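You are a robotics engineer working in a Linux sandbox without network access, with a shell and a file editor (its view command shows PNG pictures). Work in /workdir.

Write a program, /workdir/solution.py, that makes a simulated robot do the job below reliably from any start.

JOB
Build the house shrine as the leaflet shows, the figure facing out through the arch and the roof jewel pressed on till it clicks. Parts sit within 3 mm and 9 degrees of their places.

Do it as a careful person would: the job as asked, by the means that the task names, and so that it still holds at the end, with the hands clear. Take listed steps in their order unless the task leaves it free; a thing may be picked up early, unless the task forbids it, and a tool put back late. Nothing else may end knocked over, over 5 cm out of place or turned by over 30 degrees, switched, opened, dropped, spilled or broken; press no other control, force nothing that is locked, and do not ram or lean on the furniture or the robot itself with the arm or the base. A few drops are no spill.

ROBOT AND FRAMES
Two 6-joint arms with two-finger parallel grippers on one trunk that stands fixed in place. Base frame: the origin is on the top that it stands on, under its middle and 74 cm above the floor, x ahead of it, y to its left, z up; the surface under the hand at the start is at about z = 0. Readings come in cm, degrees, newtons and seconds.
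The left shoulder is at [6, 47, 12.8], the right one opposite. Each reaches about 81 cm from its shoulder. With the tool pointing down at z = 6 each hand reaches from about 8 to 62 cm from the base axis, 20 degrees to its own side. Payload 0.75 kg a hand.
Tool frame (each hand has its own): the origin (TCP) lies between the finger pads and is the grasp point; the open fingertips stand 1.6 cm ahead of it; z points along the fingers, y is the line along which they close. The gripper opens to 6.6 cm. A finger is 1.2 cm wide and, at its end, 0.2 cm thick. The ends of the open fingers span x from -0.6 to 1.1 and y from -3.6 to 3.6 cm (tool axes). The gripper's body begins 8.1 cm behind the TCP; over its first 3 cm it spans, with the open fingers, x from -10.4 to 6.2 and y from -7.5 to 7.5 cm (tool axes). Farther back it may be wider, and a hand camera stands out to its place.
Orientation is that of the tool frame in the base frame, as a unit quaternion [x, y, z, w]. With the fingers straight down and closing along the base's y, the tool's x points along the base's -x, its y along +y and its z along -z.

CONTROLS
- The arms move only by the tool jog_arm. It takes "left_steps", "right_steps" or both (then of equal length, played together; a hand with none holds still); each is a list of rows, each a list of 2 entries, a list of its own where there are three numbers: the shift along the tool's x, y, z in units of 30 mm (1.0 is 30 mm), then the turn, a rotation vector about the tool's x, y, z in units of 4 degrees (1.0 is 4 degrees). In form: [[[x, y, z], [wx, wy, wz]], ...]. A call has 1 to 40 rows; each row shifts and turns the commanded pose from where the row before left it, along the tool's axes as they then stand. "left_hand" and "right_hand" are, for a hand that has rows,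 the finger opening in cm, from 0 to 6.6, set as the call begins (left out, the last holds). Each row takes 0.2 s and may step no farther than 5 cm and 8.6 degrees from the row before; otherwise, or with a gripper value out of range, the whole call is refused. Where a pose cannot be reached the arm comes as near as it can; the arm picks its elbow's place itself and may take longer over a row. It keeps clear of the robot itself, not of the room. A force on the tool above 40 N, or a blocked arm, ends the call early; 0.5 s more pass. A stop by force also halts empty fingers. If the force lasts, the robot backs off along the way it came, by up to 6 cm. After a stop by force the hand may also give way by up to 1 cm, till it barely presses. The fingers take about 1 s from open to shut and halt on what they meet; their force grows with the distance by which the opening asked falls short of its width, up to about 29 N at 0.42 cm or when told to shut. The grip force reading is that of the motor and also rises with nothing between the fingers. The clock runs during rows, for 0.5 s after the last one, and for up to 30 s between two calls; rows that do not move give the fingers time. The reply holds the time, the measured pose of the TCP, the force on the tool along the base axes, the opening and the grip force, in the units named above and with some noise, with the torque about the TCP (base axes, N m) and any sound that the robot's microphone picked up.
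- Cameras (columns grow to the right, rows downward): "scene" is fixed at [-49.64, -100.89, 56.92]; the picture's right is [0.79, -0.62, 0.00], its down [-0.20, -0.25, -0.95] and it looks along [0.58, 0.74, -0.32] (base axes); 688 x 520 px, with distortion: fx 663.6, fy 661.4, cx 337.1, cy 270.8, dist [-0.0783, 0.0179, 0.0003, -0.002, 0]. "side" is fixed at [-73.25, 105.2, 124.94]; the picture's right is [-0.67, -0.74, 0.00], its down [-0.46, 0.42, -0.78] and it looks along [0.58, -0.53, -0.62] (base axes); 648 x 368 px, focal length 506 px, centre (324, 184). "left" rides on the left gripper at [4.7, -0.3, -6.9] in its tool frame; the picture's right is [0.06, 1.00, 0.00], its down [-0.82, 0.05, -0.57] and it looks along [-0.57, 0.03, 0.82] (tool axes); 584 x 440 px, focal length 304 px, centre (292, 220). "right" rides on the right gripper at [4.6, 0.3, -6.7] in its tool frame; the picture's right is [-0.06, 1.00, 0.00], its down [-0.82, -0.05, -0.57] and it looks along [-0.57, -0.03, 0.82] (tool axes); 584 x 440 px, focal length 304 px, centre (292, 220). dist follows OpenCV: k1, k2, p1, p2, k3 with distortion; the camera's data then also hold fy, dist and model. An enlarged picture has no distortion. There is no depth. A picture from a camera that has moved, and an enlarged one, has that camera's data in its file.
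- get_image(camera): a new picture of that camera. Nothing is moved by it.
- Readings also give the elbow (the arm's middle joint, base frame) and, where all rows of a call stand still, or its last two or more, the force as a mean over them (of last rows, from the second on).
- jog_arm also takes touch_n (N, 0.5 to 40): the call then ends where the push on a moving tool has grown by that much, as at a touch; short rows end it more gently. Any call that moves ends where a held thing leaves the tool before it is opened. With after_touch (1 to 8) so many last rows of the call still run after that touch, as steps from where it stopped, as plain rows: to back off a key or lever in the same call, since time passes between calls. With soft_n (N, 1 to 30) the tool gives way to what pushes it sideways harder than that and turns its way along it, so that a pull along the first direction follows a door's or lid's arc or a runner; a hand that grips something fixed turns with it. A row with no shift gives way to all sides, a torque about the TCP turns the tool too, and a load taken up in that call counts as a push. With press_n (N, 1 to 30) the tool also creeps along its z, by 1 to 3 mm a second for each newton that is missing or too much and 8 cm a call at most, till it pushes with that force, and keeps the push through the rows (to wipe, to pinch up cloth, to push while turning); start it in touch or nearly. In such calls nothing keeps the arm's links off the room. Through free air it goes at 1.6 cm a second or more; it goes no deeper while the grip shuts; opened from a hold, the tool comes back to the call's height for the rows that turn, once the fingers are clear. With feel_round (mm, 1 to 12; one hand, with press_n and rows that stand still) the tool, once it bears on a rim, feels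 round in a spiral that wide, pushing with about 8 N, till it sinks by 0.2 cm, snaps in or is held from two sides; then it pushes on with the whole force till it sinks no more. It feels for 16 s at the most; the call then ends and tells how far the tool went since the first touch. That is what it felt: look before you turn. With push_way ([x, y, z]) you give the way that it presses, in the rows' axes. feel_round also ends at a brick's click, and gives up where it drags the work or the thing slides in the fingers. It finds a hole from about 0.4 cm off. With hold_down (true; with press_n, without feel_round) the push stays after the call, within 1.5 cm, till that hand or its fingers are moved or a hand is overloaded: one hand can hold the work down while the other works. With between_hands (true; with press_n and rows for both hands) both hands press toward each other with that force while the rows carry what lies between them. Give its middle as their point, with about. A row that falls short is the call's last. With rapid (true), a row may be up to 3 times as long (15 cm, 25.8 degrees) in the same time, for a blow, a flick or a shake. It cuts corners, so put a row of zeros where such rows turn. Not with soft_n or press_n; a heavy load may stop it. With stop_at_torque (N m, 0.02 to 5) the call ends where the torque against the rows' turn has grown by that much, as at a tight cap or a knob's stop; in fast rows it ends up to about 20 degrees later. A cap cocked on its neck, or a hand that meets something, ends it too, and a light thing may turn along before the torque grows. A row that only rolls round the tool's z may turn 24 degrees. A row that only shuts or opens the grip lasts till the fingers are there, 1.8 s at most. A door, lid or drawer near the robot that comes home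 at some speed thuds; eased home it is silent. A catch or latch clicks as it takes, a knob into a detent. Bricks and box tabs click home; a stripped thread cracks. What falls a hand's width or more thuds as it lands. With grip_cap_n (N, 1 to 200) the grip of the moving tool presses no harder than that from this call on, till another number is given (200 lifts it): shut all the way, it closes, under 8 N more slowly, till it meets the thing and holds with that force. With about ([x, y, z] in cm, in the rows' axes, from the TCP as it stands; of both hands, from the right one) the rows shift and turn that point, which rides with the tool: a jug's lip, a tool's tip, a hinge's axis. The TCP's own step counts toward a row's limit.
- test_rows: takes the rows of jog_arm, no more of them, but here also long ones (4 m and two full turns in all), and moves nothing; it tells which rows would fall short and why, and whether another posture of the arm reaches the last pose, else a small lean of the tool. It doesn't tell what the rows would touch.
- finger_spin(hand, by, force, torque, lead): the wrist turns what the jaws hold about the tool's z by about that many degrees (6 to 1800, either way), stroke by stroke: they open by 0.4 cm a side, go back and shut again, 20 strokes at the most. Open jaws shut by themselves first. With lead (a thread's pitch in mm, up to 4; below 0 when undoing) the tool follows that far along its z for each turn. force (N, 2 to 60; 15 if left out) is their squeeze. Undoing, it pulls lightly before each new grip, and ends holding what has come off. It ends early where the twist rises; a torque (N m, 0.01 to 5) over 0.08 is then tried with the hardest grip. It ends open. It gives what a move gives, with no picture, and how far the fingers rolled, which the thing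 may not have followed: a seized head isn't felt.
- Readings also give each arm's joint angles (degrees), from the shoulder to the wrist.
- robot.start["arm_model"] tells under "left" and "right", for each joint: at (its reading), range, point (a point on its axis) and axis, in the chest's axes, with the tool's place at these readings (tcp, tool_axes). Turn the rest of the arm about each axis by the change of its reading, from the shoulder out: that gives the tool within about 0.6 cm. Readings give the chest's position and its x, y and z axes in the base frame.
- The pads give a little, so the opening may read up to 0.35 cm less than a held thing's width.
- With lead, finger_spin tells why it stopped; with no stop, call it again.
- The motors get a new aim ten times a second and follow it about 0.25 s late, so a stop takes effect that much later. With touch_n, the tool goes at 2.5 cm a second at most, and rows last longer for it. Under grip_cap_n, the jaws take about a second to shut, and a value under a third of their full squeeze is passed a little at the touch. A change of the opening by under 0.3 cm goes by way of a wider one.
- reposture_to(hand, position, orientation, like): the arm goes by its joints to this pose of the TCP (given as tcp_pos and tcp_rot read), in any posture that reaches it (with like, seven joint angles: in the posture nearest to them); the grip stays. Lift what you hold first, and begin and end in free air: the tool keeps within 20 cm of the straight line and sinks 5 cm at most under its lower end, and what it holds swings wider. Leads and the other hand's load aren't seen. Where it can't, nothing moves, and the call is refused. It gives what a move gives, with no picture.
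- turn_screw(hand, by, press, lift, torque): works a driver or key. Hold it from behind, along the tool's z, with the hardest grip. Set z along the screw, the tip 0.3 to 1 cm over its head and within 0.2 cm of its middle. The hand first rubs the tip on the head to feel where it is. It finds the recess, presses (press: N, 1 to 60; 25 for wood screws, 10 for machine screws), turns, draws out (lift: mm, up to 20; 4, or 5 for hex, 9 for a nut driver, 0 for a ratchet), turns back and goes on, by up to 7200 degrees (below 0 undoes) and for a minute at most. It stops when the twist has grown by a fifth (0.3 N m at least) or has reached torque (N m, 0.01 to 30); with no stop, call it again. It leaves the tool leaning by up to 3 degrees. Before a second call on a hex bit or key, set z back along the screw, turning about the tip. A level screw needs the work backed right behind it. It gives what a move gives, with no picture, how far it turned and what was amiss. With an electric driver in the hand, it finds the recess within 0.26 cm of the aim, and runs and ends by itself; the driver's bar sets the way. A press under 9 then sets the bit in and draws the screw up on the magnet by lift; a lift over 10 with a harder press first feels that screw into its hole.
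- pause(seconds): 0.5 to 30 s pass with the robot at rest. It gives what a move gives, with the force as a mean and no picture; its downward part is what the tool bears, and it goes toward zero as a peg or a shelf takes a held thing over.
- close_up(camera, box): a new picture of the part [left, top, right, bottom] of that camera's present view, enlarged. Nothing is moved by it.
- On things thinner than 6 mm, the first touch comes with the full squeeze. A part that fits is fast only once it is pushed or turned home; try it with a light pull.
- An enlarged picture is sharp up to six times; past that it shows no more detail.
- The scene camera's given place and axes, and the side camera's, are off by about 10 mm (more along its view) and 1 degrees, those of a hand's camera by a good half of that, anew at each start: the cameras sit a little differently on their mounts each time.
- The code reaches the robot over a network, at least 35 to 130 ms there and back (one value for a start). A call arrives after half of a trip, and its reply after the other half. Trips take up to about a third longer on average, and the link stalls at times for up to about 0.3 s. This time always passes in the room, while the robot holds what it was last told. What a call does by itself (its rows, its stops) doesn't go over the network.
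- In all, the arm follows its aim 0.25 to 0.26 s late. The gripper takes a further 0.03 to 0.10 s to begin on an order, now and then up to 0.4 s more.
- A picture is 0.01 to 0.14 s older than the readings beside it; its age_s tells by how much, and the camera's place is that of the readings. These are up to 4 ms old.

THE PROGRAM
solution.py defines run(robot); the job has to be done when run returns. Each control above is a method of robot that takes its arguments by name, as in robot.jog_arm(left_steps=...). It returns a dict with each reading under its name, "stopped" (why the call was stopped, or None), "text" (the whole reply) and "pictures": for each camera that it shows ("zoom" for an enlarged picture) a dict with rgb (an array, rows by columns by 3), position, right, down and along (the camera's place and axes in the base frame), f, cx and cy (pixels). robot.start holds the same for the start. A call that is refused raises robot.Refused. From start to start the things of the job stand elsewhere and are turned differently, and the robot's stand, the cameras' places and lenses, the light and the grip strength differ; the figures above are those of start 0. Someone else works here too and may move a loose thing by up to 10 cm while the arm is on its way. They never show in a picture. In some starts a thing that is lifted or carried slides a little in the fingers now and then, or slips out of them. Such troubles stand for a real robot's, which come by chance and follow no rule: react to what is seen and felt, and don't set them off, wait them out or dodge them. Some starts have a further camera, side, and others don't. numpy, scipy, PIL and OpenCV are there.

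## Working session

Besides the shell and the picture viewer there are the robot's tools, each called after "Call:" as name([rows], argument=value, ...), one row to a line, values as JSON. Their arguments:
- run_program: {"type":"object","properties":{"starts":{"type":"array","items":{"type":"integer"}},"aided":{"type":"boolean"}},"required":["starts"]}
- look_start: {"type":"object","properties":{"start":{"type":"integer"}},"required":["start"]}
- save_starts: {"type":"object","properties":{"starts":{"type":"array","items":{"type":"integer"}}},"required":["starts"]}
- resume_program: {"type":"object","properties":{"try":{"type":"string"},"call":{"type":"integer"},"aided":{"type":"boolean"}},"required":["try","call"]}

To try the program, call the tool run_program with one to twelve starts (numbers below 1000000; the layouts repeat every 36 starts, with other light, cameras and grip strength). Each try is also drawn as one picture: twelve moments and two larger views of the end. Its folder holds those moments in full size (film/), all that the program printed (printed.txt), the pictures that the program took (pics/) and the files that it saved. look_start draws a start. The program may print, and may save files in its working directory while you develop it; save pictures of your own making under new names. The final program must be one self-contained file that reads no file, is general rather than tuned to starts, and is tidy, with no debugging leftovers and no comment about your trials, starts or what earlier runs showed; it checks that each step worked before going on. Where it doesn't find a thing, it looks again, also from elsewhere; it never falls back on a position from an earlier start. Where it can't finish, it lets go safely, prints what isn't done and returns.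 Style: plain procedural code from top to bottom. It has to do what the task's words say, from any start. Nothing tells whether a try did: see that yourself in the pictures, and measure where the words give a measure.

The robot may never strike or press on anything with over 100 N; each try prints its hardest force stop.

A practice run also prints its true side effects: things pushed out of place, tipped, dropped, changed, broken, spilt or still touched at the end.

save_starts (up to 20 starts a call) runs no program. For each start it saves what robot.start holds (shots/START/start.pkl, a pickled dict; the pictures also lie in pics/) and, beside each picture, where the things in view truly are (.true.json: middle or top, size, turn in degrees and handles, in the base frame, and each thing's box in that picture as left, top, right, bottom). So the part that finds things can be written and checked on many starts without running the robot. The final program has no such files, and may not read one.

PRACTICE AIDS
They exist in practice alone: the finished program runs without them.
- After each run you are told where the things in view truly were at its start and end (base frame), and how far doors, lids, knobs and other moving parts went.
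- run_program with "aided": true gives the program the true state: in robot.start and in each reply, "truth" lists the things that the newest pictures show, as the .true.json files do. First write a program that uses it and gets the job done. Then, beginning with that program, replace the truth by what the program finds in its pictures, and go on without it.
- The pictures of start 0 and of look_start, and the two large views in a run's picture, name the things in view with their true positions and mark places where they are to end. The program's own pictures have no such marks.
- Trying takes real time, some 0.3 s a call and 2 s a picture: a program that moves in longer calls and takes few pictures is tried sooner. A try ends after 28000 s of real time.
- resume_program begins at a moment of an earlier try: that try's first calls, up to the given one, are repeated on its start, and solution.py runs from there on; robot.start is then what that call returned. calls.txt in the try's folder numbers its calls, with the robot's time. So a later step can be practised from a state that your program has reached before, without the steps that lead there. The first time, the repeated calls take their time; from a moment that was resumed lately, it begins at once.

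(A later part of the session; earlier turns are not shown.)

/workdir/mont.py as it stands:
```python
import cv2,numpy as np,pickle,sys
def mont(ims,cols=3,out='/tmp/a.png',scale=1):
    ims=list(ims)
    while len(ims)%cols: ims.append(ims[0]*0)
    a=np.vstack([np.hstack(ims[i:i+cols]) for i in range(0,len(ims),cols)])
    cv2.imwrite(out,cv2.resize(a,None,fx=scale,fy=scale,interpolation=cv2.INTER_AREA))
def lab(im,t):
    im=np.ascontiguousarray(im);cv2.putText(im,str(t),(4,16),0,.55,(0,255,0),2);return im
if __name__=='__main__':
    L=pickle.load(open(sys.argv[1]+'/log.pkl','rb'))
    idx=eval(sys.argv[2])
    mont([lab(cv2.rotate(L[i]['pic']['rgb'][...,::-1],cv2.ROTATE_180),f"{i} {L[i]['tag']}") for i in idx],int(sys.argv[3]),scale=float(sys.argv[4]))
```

```bash
cd /workdir; ls; ls src exp runs | head -80; wc -l src/*.py dev.py
```

```text
dev.py
exp
mont.py
pics
runs
shots
solution.py
src
start0
tools_truth.py
exp:
e1.py
e2.py
e3.py
e4.py
e5.py
kin.py
lib0.py

runs:
003_start0
004_start0
005_start0
006_start0
006_start5
007_start0
008_start0
009_start0
009_start1
009_start15
009_start23
009_start29
009_start33
010_start0
011_start0
012_start0
013_start0
013_start108
013_start144
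013_start180
013_start36
013_start72

src:
a_geom.py
b_kin.py
c_vision.py
d_models.py
e_arm.py
f_plan.py
g_find.py
  117 src/a_geom.py
   67 src/b_kin.py
  225 src/c_vision.py
   61 src/d_models.py
  135 src/e_arm.py
  196 src/f_plan.py
  179 src/g_find.py
   96 dev.py
 1076 total
```

```bash
cd /workdir; cat src/a_geom.py src/b_kin.py src/c_vision.py
```

```text
import numpy as np
import cv2
from scipy.sparse.csgraph import dijkstra
from scipy.spatial import ConvexHull
from scipy.spatial.distance import cdist
from scipy.spatial.transform import Rotation


# ---------------------------------------------------------------- poses (4x4, cm)

def pose(p=(0, 0, 0), R=None):
    T = np.eye(4)
    T[:3, 3] = p
    if R is not None:
        T[:3, :3] = R
    return T


def rot(axis, degrees):
    return Rotation.from_euler(axis, degrees, degrees=True).as_matrix()


def from_vec(v):
    return cv2.Rodrigues(np.asarray(v, float))[0]


def to_vec(R):
    return Rotation.from_matrix(R).as_rotvec()


def flat(x, y, z=0.0, yaw=0.0):
    return pose((x, y, z), rot('z', yaw))


def inv(T):
    return pose(-T[:3, :3].T @ T[:3, 3], T[:3, :3].T)


def apply(T, points):
    return np.asarray(points, float) @ T[:3, :3].T + T[:3, 3]


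def nudge(T, step):
    """The pose shifted by step[:3] and turned about its origin by step[3:] (outer axes)."""
    return pose(T[:3, 3] + step[:3], from_vec(step[3:]) @ T[:3, :3])


def moved(T, shift):
    return pose(T[:3, 3] + shift, T[:3, :3])


def raised(T, height):
    return moved(T, (0, 0, height))


def between(A, B):
    """The step that nudges A onto B."""
    return np.r_[B[:3, 3] - A[:3, 3], to_vec(B[:3, :3] @ A[:3, :3].T)]


def yaw_of(T):
    return np.degrees(np.arctan2(T[1, 0] - T[0, 1], T[0, 0] + T[1, 1]))


def lean_of(T):
    return np.degrees(np.arccos(np.clip(T[2, 2], -1, 1)))


def wrap(degrees, period=360.0):
    return (degrees + period / 2) % period - period / 2


def unit(v):
    v = np.asarray(v, float)
    return v / (np.linalg.norm(v, axis=-1, keepdims=True) + 1e-12)


def norm(v):
    return float(np.linalg.norm(v))


# ---------------------------------------------------------------- convex solids

def solid(points, stuff, creases=True):
    """A convex piece of one material: its planes, and its edges with the faces beside them."""
    points = np.asarray(points, float)
    hull = ConvexHull(points)
    planes, face = np.unique(np.round(hull.equations, 5) + 0.0, axis=0, return_inverse=True)
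    face = face.ravel()
    edges = []
    for i, triangle in enumerate(hull.simplices):
        for k, j in enumerate(hull.neighbors[i]):
            if i < j and planes[face[i], :3] @ planes[face[j], :3] < 0.9999:
                edges.append((triangle[(k + 1) % 3], triangle[(k + 2) % 3], face[i], face[j]))
    edges = np.array(edges)
    bend = np.sum(planes[edges[:, 2], :3] * planes[edges[:, 3], :3], axis=1)
    return dict(points=points, planes=planes, edges=edges, stuff=stuff, sharp=(bend < 0.6) & creases)


def stack(levels, stuff, x=0.0, y=0.0, creases=True):
    """A rectangular piece from its (half width, half depth, height) levels."""
    return solid([(x + i * a, y + j * b, z) for a, b, z in levels for i in (-1, 1) for j in (-1, 1)], stuff, creases)


def box(a, b, z0, z1, stuff, x=0.0, y=0.0, creases=True):
    return stack([(a, b, z0), (a, b, z1)], stuff, x, y, creases)


def turned(profile, stuff, x=0.0, y=0.0, squash=1.0, creases=False):
    """A round piece from its (radius, height) profile."""
    angles = np.arange(24) * np.pi / 12
    return solid([(x + r * np.cos(a), y + squash * r * np.sin(a), z) for r, z in profile for a in angles], stuff, creases)


def sheet(outline, half, stuff):
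    """A plate in the x-z plane from the right half of its outline."""
    return solid([(i * x, j * half, z) for x, z in outline for i in (-1, 1) for j in (-1, 1)], stuff)


# ---------------------------------------------------------------- arm kinematics (degrees)

SIDE = dict(left=1.0, right=-1.0)
SHOULDER = {h: np.array([6.0, 47.0 * s, 12.8]) for h, s in SIDE.items()}
UPPER, CRANK, FORE, HAND = 30.0, 5.955, 30.0, 19.98
JOINTS = [0, 1, 3, 4, 5, 6]
LOWEST = np.array([-170, -95, 26, -170, 12, -171.0])
HIGHEST = np.array([170, 66, 165, 170, 122, 171.0])


def turn_y(a):
    c, s = np.cos(a), np.sin(a)
    return np.array([[c, 0, s], [0, 1, 0], [-s, 0, c]])


def turn_z(a):
    c, s = np.cos(a), np.sin(a)
    return np.array([[c, -s, 0], [s, c, 0], [0, 0, 1]])


def chain(h, q):
    """The tool's pose, and each joint's axis and a point on it."""
    a, sign = np.radians(q), -SIDE[h]
    R0 = turn_z(sign * a[0])
    R1 = R0 @ turn_y(a[1])
    R2 = R1 @ turn_y(a[2])
    R3 = R2 @ turn_z(sign * a[3])
    R4 = R3 @ turn_y(a[4])
    elbow = SHOULDER[h] + R1 @ (CRANK, 0, UPPER)
    wrist = elbow + R2[:, 2] * FORE
    axes = np.array([sign * R0[:, 2], R0[:, 1], R0[:, 1], sign * R2[:, 2], R3[:, 1], sign * R4[:, 2]])
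    points = np.array([SHOULDER[h], SHOULDER[h], elbow, wrist, wrist, wrist])
    return pose(wrist + R4[:, 2] * HAND, R4 @ turn_z(sign * a[5])), axes, points


def forward(h, q):
    return chain(h, q)[0]


def jacobian(h, q):
    """The tool's shift (cm) and turn (radians) for one degree of each joint."""
    T, axes, points = chain(h, q)
    return np.radians(np.vstack([np.cross(axes, T[:3, 3] - points).T, axes.T]))


def inverse(h, T):
    """Joint angles for a tool pose; the elbow comes out straight where the pose is too far."""
    w, sign = T[:3, 3] - HAND * T[:3, 2] - SHOULDER[h], -SIDE[h]
    upper = np.hypot(UPPER, CRANK)
    bend = np.arccos(np.clip((w @ w - upper ** 2 - FORE ** 2) / (2 * upper * FORE), -1, 1))
    lift = np.arctan2(np.hypot(w[0], w[1]), w[2]) - np.arctan2(FORE * np.sin(bend), upper + FORE * np.cos(bend))
    waist, crank = np.arctan2(w[1], w[0]), np.arctan2(CRANK, UPPER)
    R = (turn_z(waist) @ turn_y(lift + bend)).T @ T[:3, :3]
    return np.degrees([sign * waist, lift - crank, bend + crank, sign * np.arctan2(R[1, 2], R[0, 2]),
                       np.arccos(np.clip(R[2, 2], -1, 1)), sign * np.arctan2(R[2, 1], -R[2, 0])])


def slack(q):
    """Degrees to the nearest end of the joint ranges that the program uses."""
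    return float(np.min(np.minimum(q - LOWEST, HIGHEST - q)))


def aim(yaw, tilt=0.0):
    """Fingers down, the camera facing yaw; tilt swings the fingertips that way."""
    return turn_z(np.radians(yaw)) @ turn_y(np.radians(180.0 - tilt))


# ---------------------------------------------------------------- fitting models to pictures

COLOURS = dict(table=(125, 122, 116), red=(175, 55, 45), pit=(95, 25, 22), gold=(200, 150, 45), tan=(175, 145, 95),
               brown=(52, 40, 38), robe=(120, 52, 32), slate=(58, 58, 62), black=(32, 30, 30))
STUFFS = list(COLOURS)
KINDS = np.array([3, 0, 0, 1, 1, 2, 0, 2, 2])
OPPONENT = np.array([[0.25, 0.25, 0.25], [1.0, -1.0, 0.0], [0.4, 0.4, -0.8]], np.float32)
SHADES = np.array([COLOURS[s] for s in STUFFS]) @ OPPONENT.T


def project(view, points):
    c = (np.asarray(points, float) - view['T'][:3, 3]) @ view['T'][:3, :3]
    return c[..., :2] / np.maximum(c[..., 2:], 0.3) * view['f'] + view['c']


def rays(view, pixels):
    d = (np.asarray(pixels, float) - view['c']) / view['f']
    return np.concatenate([d, np.ones(d.shape[:-1] + (1,))], -1) @ view['T'][:3, :3].T


def on_level(view, pixels, z):
    d = rays(view, pixels)
    return view['T'][:3, 3] + d * (z - view['T'][2, 3]) / np.minimum(d[..., 2:], -1e-3)


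def cast(view, pixels, scene):
    """What each pixel shows of the scene, a list of (model, pose): depth, entry, material, normal."""
    d = rays(view, pixels)
    depth, owner = np.full(len(d), 1e3), np.full(len(d), -1)
    stuff, normal = np.zeros(len(d), int), np.zeros((len(d), 3))
    for n, (model, T) in enumerate(scene):
        eye = apply(inv(T), view['T'][:3, 3])
        for piece in model:
            uv = project(view, apply(T, piece['points']))
            near = np.flatnonzero(np.all((pixels >= uv.min(0)) & (pixels <= uv.max(0)), axis=1))
            if not len(near):
                continue
            N = piece['planes'][:, :3]
            rate = d[near] @ T[:3, :3] @ N.T
            t = -(N @ eye + piece['planes'][:, 3]) / np.where(np.abs(rate) < 1e-9, 1e-9, rate)
            entry = np.where(rate < 0, t, -1e9)
            first = entry.max(1)
            hit = (first < np.where(rate >= 0, t, 1e9).min(1)) & (first > 0) & (first < depth[near])
            i = near[hit]
            depth[i], owner[i], stuff[i] = first[hit], n, STUFFS.index(piece['stuff'])
            normal[i] = N[entry.argmax(1)[hit]] @ T[:3, :3].T
    return depth, owner, stuff, normal


def outline(view, model, T, others=(), spacing=5.0):
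    """Points along the model's visible edges, with their picture normals and the colour step expected there."""
    eye = apply(inv(T), view['T'][:3, 3])
    ends, source = [], []
    for n, piece in enumerate(model):
        front = piece['planes'][:, :3] @ eye + piece['planes'][:, 3] > 0
        e = piece['edges']
        e = e[(front[e[:, 2]] != front[e[:, 3]]) | (front[e[:, 2]] & piece['sharp'])]
        ends.append(piece['points'][e[:, :2]])
        source.append(np.c_[np.full(len(e), n), e[:, :2]])
    ends, source = np.concatenate(ends), np.concatenate(source)
    uv = project(view, apply(T, ends))
    length = np.linalg.norm(uv[:, 1] - uv[:, 0], axis=1)
    count = np.diff(np.r_[0, np.round(np.cumsum(np.minimum(length, 1500) / spacing))]).astype(int)
    edge = np.repeat(np.arange(len(ends)), count)
    t = (np.arange(len(edge)) - np.repeat(np.cumsum(count) - count, count) + 0.5) / count[edge]
    points = ends[edge, 0] + t[:, None] * (ends[edge, 1] - ends[edge, 0])
    across = unit(uv[edge, 1] - uv[edge, 0])[:, ::-1] * (1, -1)
    world = apply(T, points)
    at = project(view, world)
    far = (world - view['T'][:3, 3]) @ view['T'][:3, 2]
    keep = np.flatnonzero(np.all((at > 4) & (at < np.array(view['img'].shape[1::-1]) - 5), axis=1) & (far > 1))
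    points, across, at, far, edge, t = (a[keep] for a in (points, across, at, far, edge, t))
    scene = [(model, T)] + list(others)
    depth, owner, stuff, normal = (a.reshape((4, len(at)) + a.shape[1:]) for a in cast(
        view, np.concatenate([at + k * across for k in (-0.4, 0.4, -3, 3)]), scene))
    hidden = (depth[:2] < far - 0.25).any(0) | ((owner > 0) & (depth < far - 0.25)).any(0)
    own = ((owner[:2] == 0) & (np.abs(depth[:2] - far) < 0.6)).any(0)
    differs = (stuff[0] != stuff[1]) | (np.sum(normal[0] * normal[1], axis=1) < 0.7)
    keep = ~hidden & own & differs
    step, kinds = SHADES[stuff[1]] - SHADES[stuff[0]], KINDS[stuff[:2].T]
    return dict(points=points[keep], across=across[keep], step=step[keep], kinds=kinds[keep], source=source[edge][keep], t=t[keep])


def layer(view, blur):
    """The picture in opponent colours, smoothed."""
    if blur not in view['layers']:
        view['layers'][blur] = cv2.GaussianBlur(view['img'].astype(np.float32) @ OPPONENT.T, (0, 0), blur)
    return view['layers'][blur]


def sample(image, pixels):
    pixels = (pixels - 0.5).astype(np.float32)
    return cv2.remap(image, pixels[..., 0], pixels[..., 1], cv2.INTER_LINEAR, borderMode=cv2.BORDER_REPLICATE)


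def edge_strength(view, marks, at, reach):
    """How much each place along each normal looks like the expected edge, from 0 to 1."""
    stride = max(0.5, reach / 16)
    offsets = np.arange(-reach - stride, reach + 1.5 * stride, stride)
    line = at[:, None] + offsets[None, :, None] * marks['across'][:, None]
    image = layer(view, 0.8 if stride < 1 else 1.5)
    side = marks['across'][:, None, ::-1] * (1.5, -1.5)
    profile = (sample(image, line) + sample(image, line + side) + sample(image, line - side)) / 3
    slope = (profile[:, 2:] - profile[:, :-2]) / (2 * stride) / (profile[:, :, 0].mean(1) + 25)[:, None, None]
    known = np.linalg.norm(marks['step'], axis=1) > 1
    size = np.linalg.norm(slope, axis=2)
    agree = np.einsum('nsk,nk->ns', slope, unit(marks['step'])) / (size + 1e-6)
    raw = size * np.where(known[:, None], np.clip(0.25 + 1.25 * agree, 0.1, 1), 0.7)
    return offsets[1:-1], raw


def match(view, marks, T, reach):
    """For each mark, the offset of the likeliest edge within reach, and a weight."""
    at = project(view, apply(T, marks['points']))
    offsets, raw = edge_strength(view, marks, at, reach)
    peak = np.zeros(raw.shape, bool)
    peak[:, 1:-1] = (raw[:, 1:-1] >= raw[:, :-2]) & (raw[:, 1:-1] > raw[:, 2:])
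    score = peak * raw / (raw + 0.05) * np.exp(-0.5 * (offsets / (0.8 * reach)) ** 2)
    i, k = np.arange(len(at)), np.clip(score.argmax(1), 1, len(offsets) - 2)
    a, b, c = raw[i, k - 1], raw[i, k], raw[i, k + 1]
    offset = offsets[k] + np.clip(0.5 * (a - c) / np.minimum(a - 2 * b + c, -1e-9), -1, 1) * (offsets[1] - offsets[0])
    weight = peak[i, k] * np.clip((b - 0.008) / 0.03, 0, 1)
    return at + offset[:, None] * marks['across'], weight


def pixel_rates(view, points, across, centre):
    """How far points move along their picture normals for a shift of their body and a turn about centre."""
    R = view['T'][:3, :3]
    c = (points - view['T'][:3, 3]) @ R
    g = np.c_[across, -np.sum(across * c[:, :2], axis=1) / c[:, 2]] * (view['f'] / c[:, 2:]) @ R.T
    return np.c_[g, np.cross(points - centre, g)]


def spread(shift, turn, axes=None):
    """The information matrix of a pose known to so many cm and degrees along and about the axes."""
    A = np.kron(np.eye(2), np.eye(3) if axes is None else axes)
    sigma = np.r_[np.broadcast_to(shift, 3), np.radians(np.broadcast_to(turn, 3))]
    return A @ np.diag(sigma ** -2.0) @ A.T


def fit(views, model, guess, prior, others=(), reaches=(10, 6, 4, 2.5, 2.5), start=None):
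    """Refine a model's pose on the edges of the views. Gives the pose, the share of edges found, and the information."""
    T, H, share = (guess if start is None else start), prior, 0.0
    for reach in reaches:
        found = []
        for view in views:
            marks = outline(view, model, T, list(others) + view['hand'])
            if len(marks['t']) > 5:
                found.append((view, marks) + match(view, marks, T, reach))
        if not found:
            return T, 0.0, prior
        for _ in range(4):
            H, g, good, total = prior.copy(), prior @ between(T, guess), 0.0, 0
            for view, marks, target, weight in found:
                points = apply(T, marks['points'])
                miss = np.sum((target - project(view, points)) * marks['across'], axis=1)
                J = pixel_rates(view, points, marks['across'], T[:3, 3])
                w = weight / (1 + (miss / (0.25 * reach)) ** 2) ** 2 / (1.0 + 0.02 * len(miss))
                H += J.T @ (J * w[:, None])
                g += J.T @ (w * miss)
                good += np.sum(weight * (np.abs(miss) < 1.5))
                total += len(miss)
            T, share = nudge(T, np.linalg.solve(H, g)), good / total
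    return T, share, H


def ramp(x, low, high):
    return np.clip((x - low) / (high - low), 0, 1)


def tints(view, blur=0.0):
    """How reddish, yellowish, dark and plain each pixel is."""
    key = ('tints', blur)
    if key not in view['layers']:
        if blur:
            view['layers'][key] = cv2.GaussianBlur(tints(view), (0, 0), blur)
        else:
            r, g, b = np.moveaxis(cv2.GaussianBlur(view['img'].astype(np.float32), (0, 0), 0.7) / view['white'], 2, 0)
            warm, sunny = (r - g) / (r + g + 0.25), (g - b) / (g + b + 0.25)
            lit = ramp(r, 0.36, 0.5)
            red = ramp(warm, 0.08, 0.16) * ramp(warm - 0.8 * sunny, -0.02, 0.04) * lit
            yellow = ramp(sunny, 0.05, 0.11) * (lit - red)
            dark = ramp(-(r + g + b) / 3, -0.66, -0.46) * (1 - red - yellow)
            view['layers'][key] = np.dstack([red, yellow, dark, 1 - red - yellow - dark]).astype(np.float32)
    return view['layers'][key]


def agreement(view, marks, T, steps, width):
    """For each step of the pose, how well the tints on both sides of the outline suit the model."""
    use = np.flatnonzero(marks['kinds'][:, 0] != marks['kinds'][:, 1])
    use = use[::1 + len(use) // 140]
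    if not len(use):
        return np.zeros(len(steps))
    arms = marks['points'][use] @ T[:3, :3].T
    turns = Rotation.from_rotvec(steps[:, 3:]).as_matrix()
    at = project(view, arms @ turns.transpose(0, 2, 1) + (T[:3, 3] + steps[:, :3])[:, None])
    image, across = tints(view, round(width * 0.5, 1)), marks['across'][use] * width
    wanted = np.eye(4)[marks['kinds'][use]] * (1, 1, 1, 0)
    change = sample(image, at + across) - sample(image, at - across)
    inside = np.all((at > 0) & (at < view['img'].shape[1::-1]), axis=2)
    wanted = wanted[:, 1] - wanted[:, 0]
    return np.mean(inside * np.einsum('hnk,nk->hn', change, wanted) / np.abs(wanted).sum(1), axis=1)


def search(views, model, guess, prior, others=(), widths=(6, 4, 2.5, 2)):
    """The pose near the guess whose outline best suits the tints, and how well (about 0 to 1)."""
    dice = np.random.default_rng(0)
    root = np.linalg.cholesky(np.linalg.inv(prior)).T
    steps, T, best = dice.normal(size=(2500, 6)) @ root * 1.2, guess, 0.0
    for n, width in enumerate(widths):
        here = between(guess, T)
        score = np.mean([agreement(v, outline(v, model, T, list(others) + v['hand']), T, steps - here, width)
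                         for v in views], axis=0)
        order = np.argsort(0.004 * np.sum(steps @ prior * steps, axis=1) - score)[:20]
        T, best, elite = nudge(guess, steps[order[0]]), score[order[0]], steps[order]
        steps = np.r_[elite, np.repeat(elite, 40, axis=0) + dice.normal(size=(800, 6)) @ root * 0.35 * 0.55 ** n]
    return T, best


def locate(views, model, guess, prior, others=()):
    """Search, then fit: the pose, the share of its edges found, and the information."""
    start, _ = search(views, model, guess, prior, others)
    return fit(views, model, guess, prior, others, (6, 4, 3, 2.5), start)
```

```bash
cd /workdir; cat src/d_models.py src/e_arm.py
```

```text
# ---------------------------------------------------------------- shapes of the gripper and of the kit

def fingers(gap, whole=True):
    """The fingers in the tool frame; their tapered ends alone, or with the part next to the camera."""
    pieces = []
    for s in (-1, 1):
        ends = [(x, s * (gap / 2 + y), 1.6) for x in (-0.223, 0.77) for y in (0.0, 0.165)]
        ends += [(x, s * (gap / 2 + y), -3.0) for x in (-1.787, 1.721) for y in (0.412, 2.075)]
        pieces.append(solid(ends, 'black', False))
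        if whole:
            roots = [(x, s * (gap / 2 + y), z) for x0, x1, y0, y1, z in
                     ((-1.8, 1.7, 0.4, 2.1, -2.9), (-2.6, 2.45, 0.45, 2.5, -4.2), (-2.6, 2.45, 0.5, 2.9, -5.6))
                     for x in (x0, x1) for y in (y0, y1)]
            pieces.append(solid(roots, 'black', False))
    return pieces


def pit(a, b, z, x=0.0, y=0.0):
    return box(a, b, z - 0.01, z + 0.003, 'pit', x, y)


def peg(a, top, z0, z1, z2, x=0.0, y=0.0):
    return stack([(a, a, z0), (a, a, z1), (top, top, z2)], 'tan', x, y)


def panel(stuff):
    return [sheet([(3.65, 0), (3.95, 0.3), (3.95, 11.5), (3.65, 11.8)], 0.25, stuff)]


DECK = 2.3
CORNERS = [(-1, 1), (1, 1), (-1, -1), (1, -1)]
SHAPES = dict(
    base=[box(7.5, 9.8, 0, 1.05, 'black'), box(7.1, 9.4, 1.05, DECK, 'red'), pit(1.03, 0.28, DECK, 0, 5.7),
          peg(0.47, 0.33, DECK, 3.0, 3.3, 0, 2.7)] + [pit(0.53, 0.53, DECK, 4.5 * i, 3 + 4.5 * j) for i, j in CORNERS]
    + [turned([(r, DECK - 0.01), (r, DECK + 0.003)], 'pit', x, -6.9) for r, x in ((1.25, -5), (1.35, 0), (1.25, 5))],
    halo=[sheet([(1.3, 1.0), (2.2, 2.8), (2.75, 5.2), (2.5, 7.2), (1.6, 9.2), (0.05, 11.2)], 0.3, 'gold'), box(0.97, 0.22, 0, 1.0, 'gold')],
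    lotus=[turned([(1.7, 0), (1.85, 0.6)], 'gold'), turned([(2.2, 0.6), (2.2, 1.8)], 'gold', creases=True), peg(0.4, 0.3, 1.8, 2.35, 2.6)],
    figure=[turned([(1.5, 0), (1.3, 3), (1.5, 4.2), (1.3, 5.3), (0.6, 5.8)], 'robe', squash=0.75), turned([(0.6, 5.7), (0.85, 6.5), (0.3, 7.4)], 'robe')],
    post=[box(0.28, 0.28, 1, 13, 'red', 0.62 * i, 0.62 * j) for i, j in CORNERS]
    + [box(0.45, 0.45, 1, 13, 'pit'), peg(0.35, 0.22, 13, 13.7, 14), peg(0.47, 0.33, 1, 0.3, 0)],
    plain=panel('brown'), lattice=panel('tan'), arch=panel('gold'),
    bowl=[turned([(1.25, 0), (1.25, 0.6)], 'brown'), turned([(1.25, 0.6), (2.0, 1.4), (2.0, 2.6)], 'brown')],
    candlestick=[turned([(1.2, 0), (1.2, 0.8), (0.5, 1.3)], 'brown'), turned([(0.5, 1.3), (0.5, 3.8)], 'brown'),
                 turned([(0.5, 3.8), (0.9, 4.4), (0.9, 4.6)], 'brown'), turned([(0.42, 4.6), (0.42, 6.3), (0.2, 6.4)], 'red')],
    lid=[turned([(1.9, 0.4), (1.6, 1.0), (0.6, 1.5)], 'gold'), turned([(0.45, 1.5), (0.45, 2.5)], 'gold')],
    ceiling=[box(6.2, 6.2, 0, 0.8, 'red'), peg(1.5, 1.3, 0.8, 2.1, 2.4)] + [pit(0.42, 0.42, 0.8, 4.5 * i, 4.5 * j) for i, j in CORNERS],
    roof=[stack([(8, 8, 0), (8, 8, 0.5), (1.6, 1.6, 3.4)], 'slate'), box(1.6, 1.6, 3.2, 5.1, 'gold'), turned([(0.27, 5.1), (0.27, 5.9), (0.18, 6.0)], 'gold')],
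    jewel=[turned([(0.65, 0), (0.65, 0.4)], 'gold'), turned([(0.65, 0.4), (0.98, 1.0), (0.98, 1.6), (0.6, 2.3), (0.03, 3.1)], 'gold')],
    rack=[box(5, 11, 0, 2, 'tan')], holder=[box(2.5, 10, 0, 2, 'tan')])

# Rough solids for keeping clear: half width, half depth, bottom, top, corner radius.
BLOCKS = dict(
    base=[(7.5, 9.8, 0, DECK, 0)], halo=[(2.75, 0.35, 1, 8.5, 0), (1.4, 0.35, 0, 11.2, 0)], lotus=[(2.2, 2.2, 0, 1.8, 2.2), (0.4, 0.4, 0, 2.6, 0)],
    figure=[(1.6, 1.3, 0, 5.6, 1.1), (0.9, 0.9, 0, 7.4, 0.9)], post=[(0.9, 0.9, 1, 13, 0), (0.4, 0.4, 0, 14, 0)],
    plain=[(3.95, 0.25, 0, 11.8, 0)], lattice=[(3.95, 0.25, 0, 11.8, 0)], arch=[(3.95, 0.25, 0, 11.8, 0)],
    bowl=[(2, 2, 0, 2.6, 2)], candlestick=[(1.2, 1.2, 0, 1.2, 1.2), (0.9, 0.9, 0, 4.6, 0.9), (0.45, 0.45, 0, 6.4, 0.45)],
    lid=[(1.9, 1.9, 0, 1.3, 1.9), (0.5, 0.5, 0, 2.5, 0.5)], ceiling=[(6.2, 6.2, 0, 0.8, 0), (1.5, 1.5, 0, 2.4, 0)],
    roof=[(8.2, 8.2, 0, 1.5, 0), (4, 4, 0, 2.8, 0), (1.6, 1.6, 0, 5.1, 0), (0.3, 0.3, 0, 6, 0.3)], jewel=[(1, 1, 0, 3.1, 1)],
    rack=[(5, 11, 0, 2, 0)], holder=[(2.5, 10, 0, 2, 0)])


# ---------------------------------------------------------------- moving the arms and taking pictures

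NOMINAL = {h: SHOULDER[h].copy() for h in SIDE}
BAND = np.array([0.15, 0.6, 0.35, 0.15, 0.25, 0.12])
WIDE = 6.6
ARM = {h: dict(offset=np.zeros(6), held=None, white=None) for h in SIDE}
LINK = dict(robot=None, reply=None)


class Trouble(Exception):
    """A step did not go as planned."""


def other(h):
    return 'right' if h == 'left' else 'left'


def read_pose(reply, h):
    return pose(reply[h + '_tcp_pos'], Rotation.from_quat(reply[h + '_tcp_rot']).as_matrix())


def take_in(reply):
    LINK['reply'] = reply
    for h, arm in ARM.items():
        arm['q'] = inverse(h, moved(read_pose(reply, h), SHOULDER[h] - NOMINAL[h])) + arm['offset']
        arm['gap'] = reply[h + '_finger_gap']
        arm['tool'] = forward(h, arm['q'])


def connect(robot):
    LINK['robot'] = robot
    take_in(robot.start)
    for h, arm in ARM.items():
        picture = robot.start['pictures'][h]
        axes = Rotation.from_matrix(np.c_[picture['right'], picture['down'], picture['along']]).as_matrix()
        arm['mount'] = inv(arm['tool']) @ pose(picture['position'], axes)
        arm['lens'] = dict(f=picture['f'], c=np.array([picture['cx'], picture['cy']]), size=np.array(picture['rgb'].shape[1::-1]))
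        arm['command'] = arm['q'].copy()


def send(h, commands, rest=0, **options):
    """Play joint commands as rows, then rest for some rows. Tells why the arm was stopped, if it was."""
    arm = ARM[h]
    poses = [forward(h, q - arm['offset']) for q in [arm['command']] + list(commands)]
    steps = [inv(a) @ b for a, b in zip(poses, poses[1:])] + [np.eye(4)] * rest
    rows = [[(s[:3, 3] / 3).tolist(), (np.degrees(to_vec(s[:3, :3])) / 4).tolist()] for s in steps]
    for first in range(0, len(rows), 40):
        take_in(LINK['robot'].jog_arm(**{h + '_steps': rows[first:first + 40]}, **options))
        if LINK['reply']['stopped']:
            arm['command'] = arm['q'].copy()
            return LINK['reply']['stopped']
    if len(commands):
        arm['command'] = commands[-1]
    return None


def led(h, path):
    """Commands for a path that run ahead of it by each joint's friction."""
    arm = ARM[h]
    lead, commands = np.clip(arm['command'] - arm['q'], -BAND, BAND), []
    for a, b in zip([arm['q']] + list(path), path):
        lead = np.clip(lead + 4 * (b - a), -BAND, BAND)
        commands.append(b + lead)
    return commands


def paced(h, path, pace):
    """The rows of a path of joint angles, speeding up and slowing down gently; pace is the share of full speed."""
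    path = np.array(path)
    fine = np.concatenate([np.linspace(a, b, 2 + int(np.abs(b - a).max() / 3))[:-1] for a, b in zip(path, path[1:])] + [path[-1:]])
    poses = [forward(h, q) for q in fine]
    steps = np.array([between(a, b) for a, b in zip(poses, poses[1:])])
    cost = np.max([np.linalg.norm(steps[:, :3], axis=1) / 4.0, np.degrees(np.linalg.norm(steps[:, 3:], axis=1)) / 7.2,
                   np.abs(np.diff(fine, axis=0)).max(1) / 9], axis=0) / pace
    along = np.r_[0, np.cumsum(cost)]
    count = int(np.ceil(along[-1])) + 2
    speed = np.minimum(np.minimum(np.arange(1, count + 1), np.arange(count, 0, -1)) / 3, 1)
    at = np.cumsum(speed) / speed.sum() * along[-1]
    return list(np.array([np.interp(at, along, joint) for joint in fine.T]).T)


def follow(h, legs, rest=2, pace=1.0, **options):
    """Run through legs of joint angles in free air, one after another."""
    arm, rows = ARM[h], []
    arm['command'] = arm['q'] + np.clip(arm['command'] - arm['q'], -BAND, BAND)
    for leg in legs:
        rows += paced(h, [rows[-1] if rows else arm['q']] + list(leg), pace)
    stopped = send(h, led(h, rows), rest, **options)
    if stopped:
        raise Trouble('the %s arm was stopped: %s' % (h, stopped))
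    arm['command'] = arm['q'] + np.clip(arm['command'] - arm['q'], -BAND, BAND)


def straight(h, A, B):
    """Joint angles along the straight way from one tool pose to another."""
    step = between(A, B)
    count = 1 + int(max(norm(step[:3]), np.degrees(norm(step[3:])) / 3))
    return [inverse(h, nudge(A, step * (i + 1) / count)) for i in range(count)]


def set_gap(h, gap, rest=4, **options):
    send(h, [], rest, **{h + '_hand': float(np.clip(gap, 0, WIDE))}, **options)


def whiteness(image):
    """The colour of the grey table."""
    a = image[::3, ::3].reshape(-1, 3).astype(np.float32)
    grey = (np.ptp(a, axis=1) < 0.3 * a.mean(1)) & (a.mean(1) > 70) & (a.mean(1) < 200)
    return np.median(a[grey], axis=0) if grey.sum() > 500 else np.float32(COLOURS['table'])


def camera(h, q=None):
    arm = ARM[h]
    return dict(arm['lens'], T=(arm['tool'] if q is None else forward(h, q)) @ arm['mount'])


def look(h, points=None):
    """A picture of the hand's camera, enlarged round the points if there are any."""
    arm, picture = ARM[h], None
    if points is not None:
        size = arm['lens']['size']
        uv = np.clip(project(camera(h), points), 0, size)
        half = size * max(np.max((np.ptp(uv, axis=0) + 16) / size), 0.2) / 2
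        if half[0] < 0.46 * size[0]:
            middle = np.clip((uv.min(0) + uv.max(0)) / 2, half, size - half)
            box_ = [int(round(v)) for v in np.r_[middle - half, middle + half]]
            picture = LINK['robot'].close_up(camera=h, box=box_)['pictures']['zoom']
    if picture is None:
        picture = LINK['robot'].get_image(camera=h)['pictures'][h]
    image = picture['rgb']
    return dict(camera(h), f=picture['f'], c=np.array([picture['cx'], picture['cy']]), img=image, layers={}, arm=h,
                read=arm['q'] - arm['offset'], hand=[(fingers(arm['gap']), arm['tool'])], partner=ARM[other(h)]['q'].copy(),
                white=whiteness(image) if arm['white'] is None else arm['white'])
```

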